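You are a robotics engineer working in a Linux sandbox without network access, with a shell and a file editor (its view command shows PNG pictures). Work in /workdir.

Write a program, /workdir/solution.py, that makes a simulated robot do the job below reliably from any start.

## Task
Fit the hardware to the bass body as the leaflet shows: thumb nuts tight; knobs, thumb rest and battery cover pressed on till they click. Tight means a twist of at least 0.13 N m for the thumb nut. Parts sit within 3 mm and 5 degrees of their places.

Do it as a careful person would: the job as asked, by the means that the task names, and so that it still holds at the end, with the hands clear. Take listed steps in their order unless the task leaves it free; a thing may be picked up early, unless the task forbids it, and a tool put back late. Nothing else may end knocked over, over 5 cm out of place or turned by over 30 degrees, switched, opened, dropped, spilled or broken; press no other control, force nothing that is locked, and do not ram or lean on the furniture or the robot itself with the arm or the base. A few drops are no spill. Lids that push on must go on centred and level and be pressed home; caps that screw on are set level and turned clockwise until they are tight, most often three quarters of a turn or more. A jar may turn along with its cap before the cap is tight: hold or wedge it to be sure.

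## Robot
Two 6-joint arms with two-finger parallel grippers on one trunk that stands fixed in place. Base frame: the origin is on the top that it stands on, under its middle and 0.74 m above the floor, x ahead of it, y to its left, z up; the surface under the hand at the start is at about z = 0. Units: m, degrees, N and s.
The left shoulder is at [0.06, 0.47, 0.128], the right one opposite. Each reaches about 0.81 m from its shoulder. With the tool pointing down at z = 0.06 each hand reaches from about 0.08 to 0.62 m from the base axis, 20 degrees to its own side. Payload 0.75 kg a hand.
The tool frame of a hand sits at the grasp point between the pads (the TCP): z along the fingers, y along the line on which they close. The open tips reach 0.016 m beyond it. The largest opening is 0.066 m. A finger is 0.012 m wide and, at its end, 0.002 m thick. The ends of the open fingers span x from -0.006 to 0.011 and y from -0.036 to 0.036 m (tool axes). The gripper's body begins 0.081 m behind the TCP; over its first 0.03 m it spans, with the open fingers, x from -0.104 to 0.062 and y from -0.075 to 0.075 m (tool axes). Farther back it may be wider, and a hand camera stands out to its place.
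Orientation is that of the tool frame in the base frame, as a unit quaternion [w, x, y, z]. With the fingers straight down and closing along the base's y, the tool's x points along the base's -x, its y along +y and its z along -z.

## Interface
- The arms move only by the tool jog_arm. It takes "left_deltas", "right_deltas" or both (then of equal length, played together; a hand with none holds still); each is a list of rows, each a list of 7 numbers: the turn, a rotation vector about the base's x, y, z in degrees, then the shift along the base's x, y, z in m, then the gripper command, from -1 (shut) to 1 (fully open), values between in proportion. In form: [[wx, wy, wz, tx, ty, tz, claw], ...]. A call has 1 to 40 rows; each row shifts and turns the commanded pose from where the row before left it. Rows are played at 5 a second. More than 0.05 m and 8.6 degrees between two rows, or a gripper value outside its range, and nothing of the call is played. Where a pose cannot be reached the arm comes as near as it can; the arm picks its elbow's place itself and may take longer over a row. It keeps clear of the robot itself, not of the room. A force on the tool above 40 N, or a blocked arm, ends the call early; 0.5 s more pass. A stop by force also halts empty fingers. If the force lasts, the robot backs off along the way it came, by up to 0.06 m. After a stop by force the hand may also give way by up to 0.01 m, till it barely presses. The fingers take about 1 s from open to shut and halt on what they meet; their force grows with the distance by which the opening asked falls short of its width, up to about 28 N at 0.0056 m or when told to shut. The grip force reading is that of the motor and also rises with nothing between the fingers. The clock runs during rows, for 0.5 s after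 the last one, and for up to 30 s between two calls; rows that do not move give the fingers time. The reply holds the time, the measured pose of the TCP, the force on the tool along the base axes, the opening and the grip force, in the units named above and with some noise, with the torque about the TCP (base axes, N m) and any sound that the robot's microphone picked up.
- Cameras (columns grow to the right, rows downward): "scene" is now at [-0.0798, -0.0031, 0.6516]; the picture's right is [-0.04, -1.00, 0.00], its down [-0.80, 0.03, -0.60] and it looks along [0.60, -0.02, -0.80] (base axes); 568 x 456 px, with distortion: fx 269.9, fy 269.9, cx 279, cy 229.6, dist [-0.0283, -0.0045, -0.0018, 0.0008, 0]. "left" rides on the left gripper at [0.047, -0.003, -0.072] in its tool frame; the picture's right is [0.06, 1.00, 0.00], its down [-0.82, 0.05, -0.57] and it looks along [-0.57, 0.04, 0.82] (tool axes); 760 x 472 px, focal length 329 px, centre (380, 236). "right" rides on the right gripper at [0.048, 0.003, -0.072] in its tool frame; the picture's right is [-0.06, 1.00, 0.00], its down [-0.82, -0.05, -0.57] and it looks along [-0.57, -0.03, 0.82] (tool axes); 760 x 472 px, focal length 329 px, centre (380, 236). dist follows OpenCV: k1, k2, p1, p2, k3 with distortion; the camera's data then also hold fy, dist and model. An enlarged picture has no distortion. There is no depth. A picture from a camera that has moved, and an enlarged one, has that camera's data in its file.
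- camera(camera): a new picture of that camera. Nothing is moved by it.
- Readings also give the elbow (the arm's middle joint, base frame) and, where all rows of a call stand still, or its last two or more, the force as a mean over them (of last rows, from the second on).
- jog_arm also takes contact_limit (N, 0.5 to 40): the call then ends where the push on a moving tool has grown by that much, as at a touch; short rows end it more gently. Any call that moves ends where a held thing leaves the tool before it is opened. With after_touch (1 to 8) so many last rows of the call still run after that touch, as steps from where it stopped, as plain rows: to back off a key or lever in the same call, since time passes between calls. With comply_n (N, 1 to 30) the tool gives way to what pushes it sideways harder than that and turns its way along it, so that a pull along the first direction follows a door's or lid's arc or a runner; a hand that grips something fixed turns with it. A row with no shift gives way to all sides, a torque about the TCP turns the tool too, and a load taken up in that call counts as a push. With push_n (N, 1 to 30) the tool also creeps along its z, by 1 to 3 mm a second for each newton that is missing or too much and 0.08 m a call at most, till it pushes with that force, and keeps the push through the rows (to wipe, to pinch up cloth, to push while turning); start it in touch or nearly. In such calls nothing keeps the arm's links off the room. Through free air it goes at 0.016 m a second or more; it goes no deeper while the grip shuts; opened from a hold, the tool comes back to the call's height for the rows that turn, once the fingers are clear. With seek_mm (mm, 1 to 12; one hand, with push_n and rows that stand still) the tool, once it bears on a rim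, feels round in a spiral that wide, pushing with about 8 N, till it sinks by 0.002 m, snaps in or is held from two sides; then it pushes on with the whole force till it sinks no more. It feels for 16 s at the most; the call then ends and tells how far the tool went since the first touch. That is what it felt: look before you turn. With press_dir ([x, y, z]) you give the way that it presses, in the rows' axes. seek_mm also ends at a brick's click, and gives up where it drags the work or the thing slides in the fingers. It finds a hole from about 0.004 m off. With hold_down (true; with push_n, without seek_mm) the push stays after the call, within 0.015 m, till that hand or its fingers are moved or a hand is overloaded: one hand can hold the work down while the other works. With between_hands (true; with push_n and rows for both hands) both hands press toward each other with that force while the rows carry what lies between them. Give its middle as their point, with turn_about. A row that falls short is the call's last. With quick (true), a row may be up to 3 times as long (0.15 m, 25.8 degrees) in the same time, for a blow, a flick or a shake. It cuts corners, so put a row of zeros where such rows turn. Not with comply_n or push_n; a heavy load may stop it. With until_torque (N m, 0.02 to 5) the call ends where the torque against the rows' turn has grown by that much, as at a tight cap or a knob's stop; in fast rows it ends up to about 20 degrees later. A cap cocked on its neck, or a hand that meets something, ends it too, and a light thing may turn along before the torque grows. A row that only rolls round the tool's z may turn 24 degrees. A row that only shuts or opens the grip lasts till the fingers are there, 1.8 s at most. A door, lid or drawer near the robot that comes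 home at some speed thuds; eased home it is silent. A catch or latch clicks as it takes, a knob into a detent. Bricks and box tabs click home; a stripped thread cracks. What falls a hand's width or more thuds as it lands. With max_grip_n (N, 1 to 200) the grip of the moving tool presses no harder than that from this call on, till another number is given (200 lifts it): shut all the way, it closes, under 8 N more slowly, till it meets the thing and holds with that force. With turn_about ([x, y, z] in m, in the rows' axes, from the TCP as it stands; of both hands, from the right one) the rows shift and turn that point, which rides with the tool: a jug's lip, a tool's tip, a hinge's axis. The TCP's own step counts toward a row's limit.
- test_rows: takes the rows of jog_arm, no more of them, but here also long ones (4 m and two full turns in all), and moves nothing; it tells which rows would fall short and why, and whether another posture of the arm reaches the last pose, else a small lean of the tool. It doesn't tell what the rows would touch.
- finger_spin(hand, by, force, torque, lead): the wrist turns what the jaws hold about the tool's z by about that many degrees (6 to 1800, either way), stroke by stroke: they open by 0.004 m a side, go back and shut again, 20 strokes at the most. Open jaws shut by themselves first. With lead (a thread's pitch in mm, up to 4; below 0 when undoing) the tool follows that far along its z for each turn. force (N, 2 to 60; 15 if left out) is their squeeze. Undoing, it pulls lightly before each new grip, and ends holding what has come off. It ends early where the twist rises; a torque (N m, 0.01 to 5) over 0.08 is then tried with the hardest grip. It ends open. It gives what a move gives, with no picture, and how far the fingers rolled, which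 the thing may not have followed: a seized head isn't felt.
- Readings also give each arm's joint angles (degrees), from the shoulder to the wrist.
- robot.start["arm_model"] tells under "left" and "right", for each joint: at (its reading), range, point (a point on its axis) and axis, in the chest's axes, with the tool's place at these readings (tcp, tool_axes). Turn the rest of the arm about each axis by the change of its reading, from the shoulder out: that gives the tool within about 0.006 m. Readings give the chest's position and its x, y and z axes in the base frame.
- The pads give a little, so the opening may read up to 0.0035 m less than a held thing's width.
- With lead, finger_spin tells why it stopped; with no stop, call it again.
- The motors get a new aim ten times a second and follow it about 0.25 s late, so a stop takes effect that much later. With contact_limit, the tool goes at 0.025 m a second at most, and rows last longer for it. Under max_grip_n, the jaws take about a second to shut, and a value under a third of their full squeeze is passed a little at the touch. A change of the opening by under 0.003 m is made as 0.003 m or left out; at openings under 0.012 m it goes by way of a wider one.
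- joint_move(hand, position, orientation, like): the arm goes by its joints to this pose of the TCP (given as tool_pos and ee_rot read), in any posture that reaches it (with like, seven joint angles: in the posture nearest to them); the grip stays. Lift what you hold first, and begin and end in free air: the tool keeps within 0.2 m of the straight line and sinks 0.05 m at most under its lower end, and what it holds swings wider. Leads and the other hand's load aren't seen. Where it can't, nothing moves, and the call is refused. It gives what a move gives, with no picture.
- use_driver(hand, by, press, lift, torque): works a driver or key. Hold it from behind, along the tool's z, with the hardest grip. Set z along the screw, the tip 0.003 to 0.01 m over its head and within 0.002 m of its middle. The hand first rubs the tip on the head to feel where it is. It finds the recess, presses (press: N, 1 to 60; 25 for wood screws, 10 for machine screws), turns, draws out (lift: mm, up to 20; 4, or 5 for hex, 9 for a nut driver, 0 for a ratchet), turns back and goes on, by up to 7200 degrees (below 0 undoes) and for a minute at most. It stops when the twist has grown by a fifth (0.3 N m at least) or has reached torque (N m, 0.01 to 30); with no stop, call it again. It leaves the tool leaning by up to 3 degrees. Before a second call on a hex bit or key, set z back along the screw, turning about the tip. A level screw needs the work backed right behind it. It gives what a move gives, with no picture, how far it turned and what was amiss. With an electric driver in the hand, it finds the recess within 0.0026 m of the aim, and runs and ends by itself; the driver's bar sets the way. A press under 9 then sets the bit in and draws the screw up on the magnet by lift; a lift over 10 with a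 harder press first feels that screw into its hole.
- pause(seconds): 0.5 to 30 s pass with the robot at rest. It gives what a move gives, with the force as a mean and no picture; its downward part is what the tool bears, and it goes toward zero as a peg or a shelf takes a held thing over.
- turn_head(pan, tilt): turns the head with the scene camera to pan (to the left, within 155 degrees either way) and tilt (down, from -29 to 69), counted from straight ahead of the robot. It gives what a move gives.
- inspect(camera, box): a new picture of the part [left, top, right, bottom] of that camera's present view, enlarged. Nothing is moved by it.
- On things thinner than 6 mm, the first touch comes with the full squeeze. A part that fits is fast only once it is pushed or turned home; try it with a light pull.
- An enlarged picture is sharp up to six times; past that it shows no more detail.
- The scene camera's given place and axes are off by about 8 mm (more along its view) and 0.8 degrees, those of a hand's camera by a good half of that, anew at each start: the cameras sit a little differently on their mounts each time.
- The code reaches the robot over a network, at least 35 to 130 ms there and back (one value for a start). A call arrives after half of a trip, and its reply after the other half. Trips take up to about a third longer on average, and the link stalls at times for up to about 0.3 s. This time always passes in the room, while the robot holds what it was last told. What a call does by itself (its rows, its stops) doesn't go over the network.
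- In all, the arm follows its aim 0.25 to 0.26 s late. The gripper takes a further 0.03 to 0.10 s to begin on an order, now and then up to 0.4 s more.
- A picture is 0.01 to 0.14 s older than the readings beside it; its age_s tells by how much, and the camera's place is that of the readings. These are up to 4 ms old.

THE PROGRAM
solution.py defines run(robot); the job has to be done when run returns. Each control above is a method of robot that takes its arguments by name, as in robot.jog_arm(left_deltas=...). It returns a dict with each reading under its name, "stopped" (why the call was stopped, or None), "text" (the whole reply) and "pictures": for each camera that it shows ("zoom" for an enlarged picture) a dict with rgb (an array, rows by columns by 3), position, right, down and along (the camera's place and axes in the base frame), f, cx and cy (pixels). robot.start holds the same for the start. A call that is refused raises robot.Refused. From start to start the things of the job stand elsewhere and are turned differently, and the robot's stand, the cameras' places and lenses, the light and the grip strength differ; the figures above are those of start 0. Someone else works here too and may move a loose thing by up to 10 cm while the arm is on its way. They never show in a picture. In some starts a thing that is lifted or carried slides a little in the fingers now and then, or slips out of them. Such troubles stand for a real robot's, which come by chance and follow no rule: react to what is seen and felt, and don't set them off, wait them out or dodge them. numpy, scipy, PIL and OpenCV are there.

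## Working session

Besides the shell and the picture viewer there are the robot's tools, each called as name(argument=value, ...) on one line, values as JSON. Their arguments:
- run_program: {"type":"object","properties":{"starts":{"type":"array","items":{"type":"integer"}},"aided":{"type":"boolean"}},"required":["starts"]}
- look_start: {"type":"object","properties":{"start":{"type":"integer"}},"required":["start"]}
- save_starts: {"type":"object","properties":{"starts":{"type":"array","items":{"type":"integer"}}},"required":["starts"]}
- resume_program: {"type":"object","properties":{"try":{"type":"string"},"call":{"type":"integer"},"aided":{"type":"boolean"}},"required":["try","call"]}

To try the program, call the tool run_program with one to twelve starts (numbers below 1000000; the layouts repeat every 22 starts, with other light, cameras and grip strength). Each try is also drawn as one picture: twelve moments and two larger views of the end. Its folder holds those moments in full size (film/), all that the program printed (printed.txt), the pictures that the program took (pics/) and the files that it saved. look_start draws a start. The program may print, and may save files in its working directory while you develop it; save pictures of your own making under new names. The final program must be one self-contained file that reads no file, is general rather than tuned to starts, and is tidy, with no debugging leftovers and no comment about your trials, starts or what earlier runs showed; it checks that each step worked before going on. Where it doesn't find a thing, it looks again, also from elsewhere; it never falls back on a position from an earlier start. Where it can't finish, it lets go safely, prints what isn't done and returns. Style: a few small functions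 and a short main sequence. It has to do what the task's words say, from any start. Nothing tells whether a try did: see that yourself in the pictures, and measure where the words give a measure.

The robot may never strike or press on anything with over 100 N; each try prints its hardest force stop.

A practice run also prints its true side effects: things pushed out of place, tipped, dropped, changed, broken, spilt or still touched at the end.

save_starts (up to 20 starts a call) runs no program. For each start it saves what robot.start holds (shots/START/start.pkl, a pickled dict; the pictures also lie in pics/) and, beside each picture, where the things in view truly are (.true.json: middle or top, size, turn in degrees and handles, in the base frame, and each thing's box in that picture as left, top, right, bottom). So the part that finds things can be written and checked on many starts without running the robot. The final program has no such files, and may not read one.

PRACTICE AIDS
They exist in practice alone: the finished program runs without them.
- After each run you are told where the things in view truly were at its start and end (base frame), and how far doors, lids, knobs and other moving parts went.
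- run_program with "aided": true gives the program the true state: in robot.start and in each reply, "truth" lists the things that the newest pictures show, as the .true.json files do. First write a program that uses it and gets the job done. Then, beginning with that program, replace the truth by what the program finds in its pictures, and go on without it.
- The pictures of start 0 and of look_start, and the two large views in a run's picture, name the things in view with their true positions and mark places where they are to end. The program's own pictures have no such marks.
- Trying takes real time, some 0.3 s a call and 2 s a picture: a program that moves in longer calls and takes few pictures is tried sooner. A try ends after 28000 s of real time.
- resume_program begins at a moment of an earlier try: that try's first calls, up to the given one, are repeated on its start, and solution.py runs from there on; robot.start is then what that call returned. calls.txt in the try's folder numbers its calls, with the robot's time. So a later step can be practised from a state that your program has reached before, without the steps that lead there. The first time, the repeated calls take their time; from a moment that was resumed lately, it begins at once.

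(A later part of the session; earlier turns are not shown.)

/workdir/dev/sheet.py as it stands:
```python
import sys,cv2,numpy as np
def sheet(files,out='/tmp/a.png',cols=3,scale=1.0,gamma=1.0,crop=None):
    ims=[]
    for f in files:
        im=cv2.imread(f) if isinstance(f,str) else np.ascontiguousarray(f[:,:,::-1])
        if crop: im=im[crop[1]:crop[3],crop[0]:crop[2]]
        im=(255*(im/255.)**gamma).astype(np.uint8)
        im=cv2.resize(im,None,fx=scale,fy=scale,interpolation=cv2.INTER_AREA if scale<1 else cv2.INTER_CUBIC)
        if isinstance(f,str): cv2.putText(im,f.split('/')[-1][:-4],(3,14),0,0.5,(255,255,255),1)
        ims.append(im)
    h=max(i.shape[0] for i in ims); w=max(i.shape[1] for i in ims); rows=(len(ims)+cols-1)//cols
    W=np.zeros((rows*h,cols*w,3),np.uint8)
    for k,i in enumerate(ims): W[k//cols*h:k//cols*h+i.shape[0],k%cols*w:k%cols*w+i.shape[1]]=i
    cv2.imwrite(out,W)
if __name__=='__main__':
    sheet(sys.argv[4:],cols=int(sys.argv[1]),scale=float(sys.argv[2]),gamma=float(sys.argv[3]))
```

```bash
cd /workdir; cat src/b_shapes.py src/d_kit.py; cat dev/snaps.sh; ls runs/028_start37 | grep -E 'snap_0(5[3-9]|60)'; ls runs/028_start38 | grep -E 'snap_04[3-9]'
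```

```text
# ---------------------------------------------------------------- shapes

def loop(length, width, radius, z, x=0.0, y=0.0):
    """The corners of a level rectangle with rounded corners, anticlockwise."""
    radius = max(min(radius, length / 2, width / 2), 0.01)
    arc = np.linspace(0, np.pi / 2, int(2 + 2.5 * np.sqrt(radius)))
    points = []
    for quarter, signs in enumerate(((1, 1), (-1, 1), (-1, -1), (1, -1))):
        angles = arc + quarter * np.pi / 2
        middle = np.array([x, y]) + np.array(signs) * [length / 2 - radius, width / 2 - radius]
        points.append(middle + radius * np.c_[np.cos(angles), np.sin(angles)])
    points = np.vstack(points)
    return np.c_[points, np.full(len(points), z)]


def circle(diameter, z, x=0.0, y=0.0):
    return loop(diameter, diameter, diameter / 2, z, x, y)


def block(length, width, radius, bottom, top, fillet=0.0, x=0.0, y=0.0):
    """Points whose hull is an upright block with rounded corners and a filleted top."""
    loops = [loop(length, width, radius, bottom, x, y)]
    for angle in np.linspace(0, np.pi / 2, 4 if fillet else 1):
        inset = fillet * (1 - np.cos(angle))
        loops.append(loop(length - 2 * inset, width - 2 * inset, radius - inset,
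                          top - fillet * (1 - np.sin(angle)), x, y))
    return np.vstack(loops)


def post(diameter, bottom, top, fillet=0.0, x=0.0, y=0.0):
    return block(diameter, diameter, diameter / 2, bottom, top, fillet, x, y)


@dataclass
class Shape:
    """Convex solids from the lowest up, and closed lines on faces that look up and on faces that look down."""
    solids: list
    marks: list = field(default_factory=list)
    under: list = field(default_factory=list)
    mouth: np.ndarray = None  # a corner of the mouth of the pocket that it is sunk in


def fingers(opening):
    """The two finger wedges in the tool frame."""
    wedge = np.array([(-1.85, 0.27, 15.5), (8.15, 0.27, 15.5), (-1.85, 1.9, 15.5), (8.15, 1.9, 15.5),
                      (19.4, 6.3, -38), (19.4, 23.3, -38), (-18.9, 4.4, -38), (-18.9, 23.3, -38)])
    wedge[:, 1] += opening / 2
    return [wedge, wedge * [1, -1, 1]]


def knuckles(opening):
    """The thick upper parts of the fingers in the tool frame."""
    knuckle = np.array([(x, y + opening / 2, z) for x, z in ((20, -36), (-19, -36), (32, -47), (-26, -55), (30, -58))
                        for y in (4.5, 26)])
    return [knuckle, knuckle * [1, -1, 1]]


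# ---------------------------------------------------------------- the kit

# The body's frame lies on its top face in the middle of the first pickup pocket, x toward the tail.
BODY_TOP = 40.0
BODY_RIM = np.array([
    (-172, 92), (-166, 104), (-150, 112), (-87, 118), (-31, 104), (0, 102), (20, 108), (93, 132), (135, 136),
    (170, 132), (200, 122), (222, 105), (234, 60), (240, -10), (236, -63), (222, -120), (214, -130), (196, -140),
    (140, -148), (71, -138), (45, -132), (0, -113), (-30, -112), (-85, -117), (-110, -112), (-122, -99),
    (-114, -87), (-85, -79), (-75, -62), (-85, -46), (-122, -36), (-124, 0), (-122, 34), (-104, 48), (-104, 62),
    (-124, 67), (-150, 78)], float)
BODY_SLOPES = [loop(90, 64, 4, 0, -94, 0), np.array([(170, 140, 0), (245, 140, 0), (245, 20, 0)], float)]
POCKETS = [(loop(39, 101, 3, 0), 14), (loop(39, 101, 3, 0, 85), 14), (loop(49.4, 27.4, 0, 0, 99, 98), 22),
           (loop(107, 28, 3, 0, 123, -101), 13)]
RECESSES = [(loop(51, 27, 0, -13, 123, -101), 19), (loop(90, 62, 4, 0, -95, 0), 16)]  # for the preamp and the neck
STUDS = ([post(6, 0, 16, 1, x, -101) for x in (51, 195)] + [post(6, 0, 13, 1, 177, y) for y in (-58, 58)]
         + [post(5, 0, 8, 1, x, 70) for x in (-1, 31)])
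BODY = Shape([], [rim for rim, _ in POCKETS])

SHAFTS = (-38, 0, 38)
STRINGS = (-28.5, -9.5, 9.5, 28.5)
LETTER_V = np.array([(x, y, 17.5) for x, y in ((-6.2, 6.4), (-3.7, -0.4), (-2.3, -0.4), (0.2, 6.4), (-1.3, 6.4),
                                               (-3, 0.8), (-4.7, 6.4))])
SHAPES = {
    "battery": Shape([block(45.2, 26.2, 1.5, 0, 17.5, 0.7, x=-1.6)], [loop(0, 23, 0, 17.5, x=9.9), LETTER_V],
                     [loop(0, 23, 0, 0, x=9.9)]),
    "preamp": Shape([block(50, 26, 1, 0, 17.5, 1)], [circle(9, 17.8, x) for x in (-12, 12)]),
    "pickup": Shape([block(38, 100, 4, 0, 27.9, 1.5)], [circle(8.3, 28.2, x, y) for x in (-8.5, 8.5) for y in STRINGS]),
    "control plate": Shape([block(170, 37.8, 12, 12, 20, 0.8)] + [post(10.7, 20, 22, 0, x) for x in SHAFTS]
                           + [post(5.9, 22, 32, 0.7, x) for x in SHAFTS],
                           [circle(6.8, 20, x) for x in (-72, 72)]),
    "bridge plate": Shape([block(52, 138, 4.5, 0, 5, 0.5), block(52, 84, 2.5, 5, 12, 0.7)],
                          [circle(6.6, 5, 0, y) for y in (-58, 58)] + [loop(30.8, 14.8, 0, 12, 0, y) for y in STRINGS]),
    "thumb nut": Shape([post(13, 0, 5.5), np.vstack([post(20.2, 5.5, 14.6), circle(19, 16)])],
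                       [circle(6.8, 16), circle(19, 16)], [circle(6.8, 0)]),
    "saddle": Shape([block(30, 14, 1, 0, 16.7, 1)],
                    [loop(27, 2, 0, 16.8)] + [circle(2.6, 16.8, x, y) for x in (-8, 8) for y in (-3.6, 3.6)]),
    "knob": Shape([np.vstack([post(19.5, 0, 15.1), circle(13, 16.7), circle(5, 17.9)])],
                  [circle(19.5, 15.1)], [circle(19.5, 0), circle(6.8, 0)]),
    "thumb rest": Shape([block(52, 14, 4, 0, 14.5, 1.6)], [circle(5.7, 14.6, x) for x in (-16, 16)],
                        [circle(5.7, 0, x) for x in (-16, 16)]),
    "battery cover": Shape([block(48, 26, 1, 0, 3.2), block(58, 36, 3, 3.2, 11.4, 1)]),
}


@dataclass(eq=False)
class Kind:
    """What is common to parts of one name. Their frame lies in the middle of their foot."""
    name: str
    colour: str
    ways: int  # turns about z in which it looks and fits the same; 0 if it is round
    places: list  # x, y and z of its foot in the body's frame
    travel: float  # how far above its place it first meets the body
    entered: float  # how far above its place it is safely on its way in
    tips: float  # height of the fingertips above its foot
    sink: float = 0.5  # how far it may slide home by itself when the fingers can follow no farther
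    pocket: tuple = None  # length and width of its pocket's mouth, and how far below that its foot lies
    fixing: str = "lay"
    plate: str = None  # the plate that carries it
    handle: tuple = None  # yaw, width and fingertip height of a grasp on something on its top
    pad: tuple = None  # where on its top to press, if not on the middle

    def __post_init__(self):
        self.shape = SHAPES[self.name]
        self.points = np.vstack(self.shape.solids + [np.zeros(3)])
        self.high = np.abs(self.points).max(0)
        self.low = self.high * [-1, -1, 0]
        self.size, self.middle = self.high - self.low, (self.high + self.low) / 2
        self.pad = self.pad or (0, 0, self.high[2])
        self.places = [upright(*place) for place in self.places]
        self.turns = np.array([upright(yaw=2 * np.pi * i / (self.ways or 12)) for i in range(self.ways or 12)])
        tumbles = [(0, 0), (2, 0), (1, 0), (0, 1), (-1, 0), (0, -1)][:{0: 3, 1: 6, 2: 4}[self.ways]]
        self.rests = [self.resting(turn(np.r_[quarters, 0] * np.pi / 2)) for quarters in tumbles]
        self.on_side = self.rests[2]
        if self.name.endswith("plate"):
            self.rests = self.rests[:1]

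    def showing(self, height):
        """Its shape when it stands so high above its place."""
        if self.pocket is None:
            return self.shape
        return replace(self.shape, mouth=np.multiply(self.pocket, (0.5, 0.5, 1)) - height * UP)

    def resting(self, rotation):
        """Its pose when it is turned so and rests on the origin."""
        return pose_of(rotation, UP * (np.abs(rotation[2]) @ self.size / 2) - rotation @ self.middle)


WIDEST_GRASP = 60
NUT_PITCH, NUT_DROP = 1.0, 6.2
KINDS = [
    Kind("battery", "red", 1, [(99, 98, -21)], 21, 17, 11, sink=14, pocket=(49.4, 27.4, 21)),
    Kind("preamp", "blue", 2, [(123, -101, -32)], 32, 15, 11, sink=10, pocket=(107, 28, 32)),
    Kind("pickup", "black", 2, [(0, 0, -14), (85, 0, -14)], 14, 9, 17, pocket=(39, 101, 14)),
    Kind("control plate", "pale", 2, [(123, -101, -12)], 16, 6, 11, sink=3, pad=(19, 0, 20),
         handle=(np.pi / 2, 5.9, 23.5)),
    Kind("bridge plate", "pale", 2, [(177, 0, 0)], 13, 6, 3, handle=(0, 42.2, 7)),
    Kind("thumb nut", "brass", 0, [(51, -101, 8), (195, -101, 8), (177, -58, 5), (177, 58, 5)], 8, 7, 5.5,
         fixing="screw"),
    Kind("saddle", "brass", 2, [(177, y, 5) for y in STRINGS], 7, 4, 9, pocket=(30.8, 14.8, 7), plate="bridge plate"),
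    Kind("knob", "black", 0, [(123 + x, -101, 10.5) for x in SHAFTS], 9.5, 7, 5, fixing="click", plate="control plate"),
    Kind("thumb rest", "black", 2, [(15, 70, 0)], 8, 5, 5, fixing="click"),
    Kind("battery cover", "black", 2, [(99, 98, -3.2)], 3.2, 2.6, 5.5, pocket=(49.4, 27.4, 3.2), fixing="click"),
]


@dataclass(eq=False)
class Part:
    kind: Kind
    pose: np.ndarray
    place: np.ndarray = None  # where in the body's frame it has been fitted
    foot: float = NUT_DROP  # of a nut: how far it has still to be screwed down, counted by its turns


LEAFLET = np.array([(x, y, z) for x, z in ((0, 0), (151, 262)) for y in (-212, 212)], float)
SHOULDERS = {"left": np.array([60.0, 470.0]), "right": np.array([60.0, -470.0])}
ROBOT_FEET = [post(100, 0, 60)] + [post(diameter, 0, top, 0, *shoulder) for shoulder in SHOULDERS.values()
                                   for diameter, top in ((215, 15), (150, 80), (100, 160))]
#!/bin/bash
# usage: snaps.sh run cols pattern...
r=$1; c=$2; shift 2; f=""
for p in "$@"; do f="$f $(ls /workdir/runs/$r/snap_*$p*.jpg 2>/dev/null)"; done
python3 - $c $(echo $f | tr ' ' '\n' | sort -u) <<'P'
import sys,cv2; sys.path.insert(0,'/workdir/dev')
from sheet import sheet
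sheet([cv2.imread(f)[:,:,::-1] for f in sys.argv[2:]],cols=int(sys.argv[1]))
P
snap_0536_fitted.jpg
snap_0539_part.jpg
snap_0553_examine.jpg
snap_0555_close.jpg
snap_0564_strays.jpg
snap_0566_examine.jpg
snap_0568_close.jpg
snap_0570_part.jpg
snap_0576_held.jpg
snap_0584_part.jpg
snap_0592_held.jpg
snap_0601_held.jpg
snap_0606_fitted.jpg
snap_0434_held.jpg
snap_0437_fitted.jpg
snap_0439_part.jpg
snap_0455_examine.jpg
snap_0464_strays.jpg
snap_0467_examine.jpg
snap_0469_close.jpg
snap_0471_examine.jpg
snap_0473_examine.jpg
snap_0475_examine.jpg
snap_0477_close.jpg
snap_0479_close.jpg
snap_0481_examine.jpg
snap_0483_examine.jpg
snap_0485_close.jpg
snap_0487_examine.jpg
snap_0489_close.jpg
snap_0492_part.jpg
snap_0499_held.jpg
```

```bash
cd /workdir; cat src/l_search.py src/f_parts.py
```

```text
# ---------------------------------------------------------------- looking again for what is lost

NEAR, FAR = 35, 70  # radii of search


def look_over(bench, point, distance):
    """Brings a hand's camera over a point, so far from it, and returns that arm."""
    tools = np.array([upright(yaw=yaw * DEG) @ twist(np.r_[0, lean * DEG, 0, 0, 0, 0]) @ FINGERS_DOWN
                      for yaw in range(0, 360, 15) for lean in (-40, -25, -12, 0, 12, 25)])
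    eye = bench.arms[0].eye
    tools[:, :3, 3] = point - tools[:, :3, :3] @ carry(eye, (0, -0.3 * distance, distance))
    slant = np.arccos(((tools @ eye)[:, 2, 3] - point[2]) / distance / np.hypot(1, 0.3) * 0.999)
    arm, tool = handiest(bench, tools, np.abs(slant / DEG - 20) / 15, finger_points(FULL_OPENING) + 20 * UP)
    bench.travel(arm, tool)
    if arm.claw < FULL_OPENING:
        arm.set_opening(FULL_OPENING)
    return arm


def uncluttered(bench, view):
    """The view with the edges of all known things hidden; the faces of the large ones stay in view."""
    for part in bench.parts:
        shape, large = part.kind.shape, part.kind.size.max() > WIDEST_GRASP
        view.hide(outline(view, shape, part.pose, 2)[0][:, None] if large else shape.solids, part.pose, 1)
    for rim, _ in POCKETS + RECESSES:
        view.hide(np.stack([rim, np.roll(rim, 1, 0)], 1), bench.body, 1)
    view.hide(STUDS, bench.body, 1)
    view.hide([np.insert(side, 2, z, axis=1) for side in np.stack([BODY_RIM, np.roll(BODY_RIM, 1, 0)], 1)
               for z in (-3, -BODY_TOP)], bench.body, 3)
    view.hide([LEAFLET], bench.leaflet, 3)
    return view


def hovering(relief, kind, pose):
    """How far a part in this pose would be above what is under it."""
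    points = carry(pose, lattice(*zip(kind.low, kind.high), pitch=6) if kind.ways else kind.points)
    return (points[:, 2] - relief.under(points[:, None] + circle(14, 0)).min(1)).min()


def confirm(bench, relief, kind, rough):
    """The pose of a part that a fit from afar suggests, as seen from close by, or None."""
    middle = carry(rough, kind.middle)
    view = uncluttered(bench, close_view(look_over(bench, middle, 150), kind, rough, most=2))
    fit = find_close_up(view, kind, np.r_[middle[:2], carry(rough, kind.points)[:, 2].min()])
    height = hovering(relief, kind, fit.pose)
    snap("close", view, [(kind.shape, fit.pose)])
    note("  examine", kind.name, fit.support, fit.all_round, fit.seen, fit.pose, tilt_of(fit.pose) / DEG, height)
    clear = fit.support > (0.6 if kind.colour == "pale" else 0.68) and fit.all_round > 0.42 and fit.seen > 0.45
    return view.slid(fit.pose, -height) if clear and abs(height) < 10 and has_colour(view, kind, fit.pose) else None


def examine(bench, kind, point, radius):
    """The pose of a part that lies near a point, whichever way up, or None."""
    relief = bench.relief()
    around = relief.under(lattice(*[(middle - radius, middle + radius) for middle in point[:2]], pitch=20))
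    levels = [z for z in (0, BODY_TOP) if (np.abs(around - z) < 20).any()] or [0]
    view = uncluttered(bench, look_over(bench, np.r_[point[:2], levels[-1]], 160 + radius).look())
    fits = [fit for z in levels for fit in find_any_way_up(view, kind, np.r_[point[:2], z], radius, 2)
            if fit.support > 0.42 and fit.all_round > 0.25 and has_colour(view, kind, fit.pose)]
    fits.sort(key=lambda fit: -fit.evidence + max(abs(hovering(relief, kind, fit.pose)) - 15, 0))
    snap("examine", view, [(kind.shape, fit.pose) for fit in fits[:3]] or [(BODY, bench.body)], half=200, size=500)
    tried = []
    for fit in fits:
        middle = carry(fit.pose, kind.middle)
        if len(tried) < 2 and all(norm(middle - other) > 20 for other in tried):
            tried.append(middle)
            pose = confirm(bench, relief, kind, fit.pose)
            if pose is not None:
                return pose
    return None


def look_again(bench):
    """A new view of the whole table, by which the body's place is brought up to date."""
    bench.park()
    for arm in bench.arms:
        arm.jump(parking_pose(arm))
    view = bench.scene(WHOLE_TABLE, 3)
    body = bench.grain.search(View(view.picture, view.pose), bench.body, 110)
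    note("  again", gap(body, bench.body))
    if norm(gap(body, bench.body) / spread(2, 4)) > 1:
        bench.move_body(body)
    bench.body_in_doubt = False
    return view


def strays(bench, view, kind):
    """Points at which the scene camera sees something that is neither a known part nor the bare scene."""
    view, relief = View(view.picture, view.pose), bench.relief()
    bench.hide_surroundings(view)
    for part in bench.parts:
        view.hide([part.kind.points], part.pose, 4)
    points = []
    for pixel in thickest(changes(view, bench.bare), np.sqrt(kind.size[0] * kind.size[1]) / 3, 3):
        on_body = view.cast(pixel, BODY_TOP + 8)
        points.append(on_body if relief.under(on_body) > 15 else view.cast(pixel, 8))
    snap("strays", view, [(Shape([post(30, 0, 0.1)]), pose_of(None, point)) for point in points] or [(BODY, bench.body)], half=500, size=900)
    return points


def hints(bench, kind):
    """Points around which to look for a lost part, and within what radius; the likeliest first."""
    last = bench.body[:3, 3] if bench.last_seen is None else bench.last_seen
    if bench.last_seen is not None:
        yield last, NEAR
    view = look_again(bench)
    points = strays(bench, view, kind)
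    bench.hide_fixtures(view)
    bench.hide_parts(view, bench.body)
    maps = colour_maps(view)
    standing = [pose[:3, 3] for _, pose in find_kind(view, kind, 2, maps)]
    points.sort(key=lambda point: norm(point[:2] - last[:2]) > 150)
    yield from ((point, NEAR) for point in points[:2] + standing + points[2:])
    yield last, FAR
    yield from ((view.cast(pixel, 8), NEAR) for pixel in seeds(view, kind, maps, 3))
    right, left, far = bench.table
    grid = lattice((60, far - 50), (right + 50, left - 50), (0, 0), pitch=1.5 * FAR)
    yield from ((point, FAR) for point in sorted(grid, key=lambda point: norm(point[:2] - last[:2])))


def lies_home(bench, kind, place):
    """The part that is seen to lie at a place, or None."""
    part = Part(kind, bench.body @ place, place)
    fit, seat, _ = fit_at_place(bench, part, place)
    return part if fit.support > 0.72 and norm(gap(fit.pose, seat)[3:5]) < 2 else None


def locate(bench, kind, place):
    """Searches the table and the body for a part that is not on the bench's list, and adds it."""
    for point, radius in hints(bench, kind):
        part = None
        with suppress(Trouble):
            if norm(point[:2] - (bench.body @ place)[:2, 3]) < NEAR:
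                part = lies_home(bench, kind, place)
        with suppress(Trouble):
            pose = None if part else examine(bench, kind, point, radius)
            part = part if pose is None else Part(kind, pose)
        if part is not None:
            bench.parts.append(part)
            bench.last_seen = None
            return part
    return None


# ---------------------------------------------------------------- finding the room and the loose parts

def find_leaflet(view):
    shape = Shape([LEAFLET])
    poses = search(view, shape, [upright(550, 0, 0, yaw * DEG) for yaw in np.arange(-15, 15.1, 1.5)], 220, 5, 4)
    fits = [refine(view, shape, pose, spread((0.1, 0.1, 3), (20, 20, 0.5)), 8) for pose in poses]
    return max(fits, key=lambda fit: fit.support)


def find_table(view):
    """The y of the table's right and left edges and the x of its far one, each seen as a dark crease."""
    def crease(corner, size, axis):
        grey, shown = flatten(view, np.log(view.smooth.mean(2) + 10), np.eye(4), corner, size, 2)
        dip = ndimage.gaussian_filter1d(grey, 2.5, axis=1 - axis, order=2)
        dip *= ndimage.minimum_filter(shown, 15)
        return corner[axis] + 2 * np.argmax(np.clip(dip, -0.01, 0.01).mean(axis))

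    return crease((250, -760), (200, 110), 1), crease((250, 480), (200, 110), 1), crease((660, -560), (90, 550), 0)


def filled(image, holes):
    """The image with each pixel in a hole taken from the nearest one outside."""
    return image[tuple(ndimage.distance_transform_edt(holes, return_distances=False, return_indices=True))]


def colour_maps(view):
    """For each colour of the kit, how well each pixel has it, judged against the table around it."""
    small = cv2.resize(view.rgb, None, fx=0.25, fy=0.25, interpolation=cv2.INTER_AREA)
    covered = cv2.resize(view.hidden, small.shape[1::-1], interpolation=cv2.INTER_NEAREST)
    table = cv2.resize(cv2.medianBlur(filled(small, covered), 2 * int(view.f / 45) + 1), view.rgb.shape[1::-1])
    r, g, b = np.moveaxis(np.log((view.smooth + 10) / (table + np.float32(10))), 2, 0)
    light, cool, green = (r + g + b) / 3, b - r, g - (r + b) / 2

    def above(value, low, high):
        return np.clip((value - low) / (high - low), 0, 1) * (view.hidden == 0)

    maps = {"black": above(-light, 0.5, 0.9) * above(cool, -0.5, -0.3) * above(-cool, -0.9, -0.6),
            "blue": above(cool, 0.6, 0.9),
            "brass": above(-cool, 0.15, 0.45) * above(green, -0.05, 0.05),
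            "pale": above(cool, 0.06, 0.14) * above(light, -1.1, -0.8) * above(-cool, -0.9, -0.6),
            "red": above(-green, 0.25, 0.45) * above(-cool, 0.2, 0.5)}
    return maps


def silhouette(view, points, margin=0):
    mask = np.zeros_like(view.hidden)
    hull = cv2.convexHull(np.rint(view.project(points)).astype(np.int32))
    cv2.fillConvexPoly(mask, hull, 1)
    if margin:
        cv2.polylines(mask, [hull], True, 1, int(2 * margin * view.scale(points.mean(0))) + 1)
    return (mask > 0) & (view.hidden == 0)


def colour_match(view, kind, pose, maps):
    """Near 1 where the part's colour fills its outline and ends there."""
    colour = np.maximum(maps["red"], maps["pale"]) if kind.colour == "red" else maps[kind.colour]
    points = carry(pose, np.vstack(kind.shape.solids[:2]))
    inside = silhouette(view, points)
    around = silhouette(view, points, 5) & ~silhouette(view, points, 1.5)
    if not inside.any() or not around.any():
        return 0.0
    return min(1.0, 0.25 + colour[inside].mean()) * (1 - colour[around].mean()) ** 2


def has_colour(view, kind, pose):
    """Whether a red or a blue part's colour shows within its outline; other colours are too like their surroundings."""
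    r, g, b = view.smooth[silhouette(view, carry(pose, kind.points))].T + 10
    showing = {"red": r > 2 * g, "blue": b > 1.2 * r}.get(kind.colour, r > 0)
    return showing.sum() > 0.04 * len(showing)


def thickest(image, blur, count):
    """The pixels around which an image is brightest."""
    density = cv2.GaussianBlur(image, (0, 0), blur)
    peaks = np.argwhere((density == cv2.dilate(density, np.ones((int(2 * blur),) * 2))) & (density > 0.1))
    return peaks[np.argsort(-density[tuple(peaks.T)])[:count], ::-1]


def seeds(view, kind, maps, count):
    """The pixels around which the part's colour is thickest."""
    width = 8 if kind.colour == "red" else np.sqrt(kind.size[0] * kind.size[1]) / 3
    return thickest(maps[kind.colour], width * view.f / 800, count)


def changes(view, bare):
    """For each pixel that is not hidden, how much it differs from an earlier picture of the bare scene."""
    now, before = np.log(view.smooth + 10), np.log(bare + 10)
    now -= cv2.blur(np.clip(now - before - np.median(now - before), -0.15, 0.15), (91, 91)) + np.median(now - before)
    near = np.ones((5, 5))
    excess = now - np.clip(now, cv2.erode(before, near), cv2.dilate(before, near))
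    return np.minimum(np.linalg.norm(excess, axis=2), 0.6) * (view.hidden == 0)


def yaws_of(kind, step, rest=np.eye(4)):
    """Yaws that tell the poses of a resting part apart, spaced so that its ends move by about the step."""
    ways = kind.ways if abs(rest[2, 2]) > 0.5 else 1
    if not ways:
        return [0.0]
    return np.linspace(0, 2 * np.pi / ways, int(np.pi * kind.size.max() / step / ways), endpoint=False)


def find_kind(view, kind, count, maps):
    """Up to count poses of parts of one kind that stand on the table, with their scores."""
    found = []
    mark = upright(-16) if kind.colour == "red" else np.eye(4)
    for pixel in seeds(view, kind, maps, count + 6):
        x, y, _ = view.cast(pixel, 0.7 * kind.high[2])
        poses = [upright(x, y, 0, yaw) @ mark for yaw in yaws_of(kind, 2.5)]
        poses = search(view, kind.shape, poses, 6 + kind.size[:2].max() / 4, 1.5)
        fits = [refine(view, kind.shape, pose, spread((0.1, 0.1, 4), (5, 5, 1)), 2) for pose in poses]
        found += [(fit.support * colour_match(view, kind, fit.pose, maps) * fit.seen ** 0.5, fit.pose) for fit in fits]
    best = []
    for score, pose in sorted(found, key=lambda entry: -entry[0]):
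        if score > 0.25 and all(norm(pose[:2, 3] - other[:2, 3]) > 0.9 * kind.size[:2].min() for _, other in best):
            best.append((score, pose))
    return best[:count]


def find_any_way_up(view, kind, point, radius, step):
    """Fits of a part that rests anyhow near a point, the likeliest first."""
    fits = []
    for rest in kind.rests:
        poses = [upright(*point, yaw) @ rest for yaw in yaws_of(kind, 2 * step, rest)]
        fits += [refine(view, kind.shape, pose, spread(4, 5), 2 * step)
                 for pose in search(view, kind.shape, poses, radius, step, 4)]
    return sorted(fits, key=lambda fit: -likelihood(fit))


def likelihood(fit):
    """The evidence for a fit; a part is taken to stand upright unless the picture says otherwise."""
    return fit.evidence + 4 * fit.pose[2, 2]


def about_middle(kind, pose, rotation):
    """The pose after a turn about the part's middle, given in the part's axes."""
    pivot = pose_of(None, kind.middle)
    return pose @ pivot @ pose_of(turn(rotation)) @ inverse(pivot)


def squared(kind, pose):
    """The pose turned exactly into the way of resting that it is nearest to."""
    up = pose[2, :3]
    nearest = np.sign(up) * (np.abs(up) == np.abs(up).max())
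    if not kind.ways and not nearest[2]:
        nearest = up * [1, 1, 0] / norm(up[:2])
    axis = np.cross(nearest, up)
    return about_middle(kind, pose, axis * np.arcsin(norm(axis)) / (norm(axis) + 1e-9))


def right_way_round(view, kind, fit):
    """The given fit, or a clearly better one with the part turned end for end or upside down."""
    axes = np.eye(3)[:3 if kind.ways == 1 else 1]
    others = [refine(view, kind.shape, about_middle(kind, fit.pose, np.pi * axis), spread(1, 4), 3.5) for axis in axes]
    best = max(others, key=likelihood)
    return best if likelihood(best) > likelihood(fit) + 3 and len(kind.rests) > 1 else fit


def find_leaning(view, kind, point):
    """The best fit of a part that leans anyhow at a point."""
    rests = []
    for tilt in np.arange(10, 180 if len(kind.rests) > 1 else 60, 20) * DEG:
        count = int(np.ceil(18 * np.sin(tilt) / kind.ways)) if kind.ways else 1
        rests += [kind.resting(turn([0, tilt, 0]) @ turn([0, 0, 2 * np.pi * i / count / max(kind.ways, 1)]))
                  for i in range(count)]
    yaws = np.linspace(0, 2 * np.pi, 24 if kind.size.max() < WIDEST_GRASP else 48, endpoint=False)
    step = np.clip(kind.size.max() / 20, 1.5, 3.5)
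    starts = search(view, kind.shape, [upright(*point, yaw) @ rest for rest in rests for yaw in yaws], 7 * step, step, 60)
    fits = sorted((refine(view, kind.shape, pose, spread(15, 10), 2 * step) for pose in starts), key=likelihood)
    return max((refine(view, kind.shape, fit.pose, spread(10, 8), reach) for fit in fits[-8:] for reach in (2, 5)),
               key=likelihood)


def find_close_up(view, kind, point):
    """The fit of a part that rests or leans anyhow right at a point."""
    flat = find_any_way_up(view, kind, point, 14, 1)[0]
    flat = right_way_round(view, kind, refine(view, kind.shape, squared(kind, flat.pose), spread((0.2, 0.2, 3), 5), 1.5))
    if flat.support > 0.85:
        return flat
    fit = right_way_round(view, kind, find_leaning(view, kind, point))
    leans = norm(gap(squared(kind, fit.pose), fit.pose)[:3]) > 5 * DEG
    return fit if likelihood(fit) > likelihood(flat) and fit.support > flat.support + 0.08 * leans else flat
```

```bash
cd /workdir; bash dev/snaps.sh 028_start37 4 0539_ 0568_ 0570_ 0576_ 0584_ 0592_ 0601_ 0606_; cp /tmp/a.png /tmp/a37.png; bash dev/snaps.sh 028_start38 4 0439_ 0489_ 0492_ 0499_ 050 051; sed -n '/CK 6/,$p' runs/028_start38/log.txt | head -50 | cut -c1-170
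```

```text
437 986s CK 6
437 986s LEG thumb nut right 20.20 0.00 fit (214.4 -214.2 0.0 -0.0°) (196.8 6.1 48.0 0.0°) 0.00
439 989s   sight thumb nut 0.84 0.36 1.00 [-0.01  0.19 -0.09] [-1.6   0.27  0.53]
442 998s   settle 2 [ 0.09 -0.01  0.08] [0.61 0.15 0.21]
443 1000s   down [ 0.19  0.09 -0.23] [0.21 0.08 0.15]
444 1001s   grip 19.50 20.20 33.10 [ 0.17  0.1  -0.23] [0.3  0.29 0.45]
447 1008s TROUBLE thumb nut DROP
447 1008s TROUBLE thumb nut test
464 1032s   again [0. 0. 0.] [1.2 1.2 0. ]
469 1040s   examine thumb nut 0.44 0.38 0.56 (216.1 -477.7 9.2 -173.7°) 90.00 -17.42
477 1054s   examine thumb nut 0.92 0.82 0.41 (195.3 -52.0 55.4 77.8°) 54.80 2.12
479 1057s   examine thumb nut 0.76 0.56 0.60 (216.1 -28.0 -2.0 -9.8°) 96.16 -61.61
485 1072s   examine thumb nut 0.40 0.15 0.88 (171.3 -151.7 5.4 143.4°) 89.99 -49.35
489 1079s   examine thumb nut 0.75 0.68 1.00 (236.1 -53.9 38.3 -77.1°) 1.31 -1.86
489 1079s LEG thumb nut left 20.20 0.00 fit (236.3 -54.5 40.1 -17.1°) (196.8 6.1 48.0 -90.0°) 0.05
492 1091s   sight thumb nut 0.73 0.20 1.00 [-0.16 -0.1   0.03] [-1.54  1.16 -2.28]
493 1094s   settle 0 [ 0.08 -0.01 -0.19] [0.44 0.61 0.73]
494 1096s   down [-0.19 -0.1   0.11] [ 0.02 -1.4   1.83]
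495 1097s   grip 19.50 20.20 33.20 [-0.21 -0.11  0.11] [ 0.03 -1.53  2.02]
498 1103s   body 213 [-0.04 -0.02  0.04] [1.07 0.5  0.  ]
499 1103s   held 0.72 0.75 0.81 [ 0.62 -0.95 -0.03] [-0.98  0.17  1.43] [ 1.4  -2.09 -0.08] [-1.29 -0.08  1.27]
502 1112s   settle 2 [-0.08  0.1  -0.01] [0.39 0.19 1.32]
503 1112s   body 206 [ 0.01 -0.12 -0.05] [ 0.05 -0.26  0.08]
503 1112s   aimed (0, 0) [-0.03 -0.   -0.06] [ 0.35 -0.01  0.67]
504 1114s   pushed [0.09 0.04 0.05] [-0.29  0.48  1.  ] [0.3, -0.8, 2.6]
505 1114s   body 176 [-0.11  0.01 -0.  ] [ 0.06  0.24 -0.05]
506 1114s   held 0.73 0.74 0.82 [ 0.25 -0.71 -0.05] [-0.31 -0.07  0.06] [ 0.25 -1.12 -0.25] [-0.49 -0.07  0.17]
506 1114s   IN 0.78 [-0.5   0.16  0.09] [-0.44 -0.08  0.72]
507 1118s   stroke 5.79 19.50 [0.07, -0.05, 0.01] 159.87 False (199.5 5.3 63.8 -55.7°)
510 1121s   body 72 [-0.13  0.03  0.02] [-0.17 -0.37 -0.02]
511 1121s   fitted thumb nut 0.62 1.00 [-10.41  -5.47   0.01] [ 0.34 -0.82 -5.04]
513 1125s   body 201 [ 0.01  0.05 -0.03] [ 0.    0.16 -0.15]
517 1136s   settle 3 [ 0.08 -0.05  0.03] [ 0.18  0.55 -0.66]
518 1138s   down [ 0.07 -0.07  0.12] [-0.84 -1.07 -0.25]
519 1139s   grip 19.20 [0.09 0.15 0.15] [-1.8  -1.05  0.13]
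519 1139s   roll -160.00 160.00
521 1142s   stroke -2.75 19.20 [-0.21, -0.13, 0.01] 159.46 False (199.3 5.6 73.9 -54.6°)
522 1142s   body 66 [ 0.04 -0.04  0.42] [-0.01  0.53 -0.22]
522 1142s   after [-1.13  0.55 -1.7 ]
523 1147s   regrip [0. 0. 0.] [-0.36 -0.25 -1.06]
525 1159s   stroke -3.63 12.30 [-0.04, -0.14, 0.01] 159.19 False (197.7 5.5 74.3 -54.6°)
526 1159s   body 77 [-0.06  0.03 -0.23] [-0.07 -0.49 -0.08]
526 1159s   after [ 0.26  0.64 -1.76]
527 1164s   regrip [0. 0. 0.] [ 0.61 -0.13 -0.88]
531 1169s   body 329 [ 0.06  0.02 -0.18] [-0.04 -0.16 -0.1 ]
532 1169s   fitted thumb nut 0.55 1.00 [-0.48  2.75 -0.1 ] [-0.75  0.14  5.43]
534 1173s   body 233 [0.07 0.   0.06] [-0.34  0.09 -0.16]
538 1184s   settle 3 [0.1  0.06 0.27] [ 0.43  0.6  -0.88]
539 1186s   down [-0.04 -0.07  0.09] [ 0.77 -1.13  1.42]
540 1187s   grip 19.50 [ 0.08 -0.12 -0.07] [ 0.96 -0.65  1.52]
```

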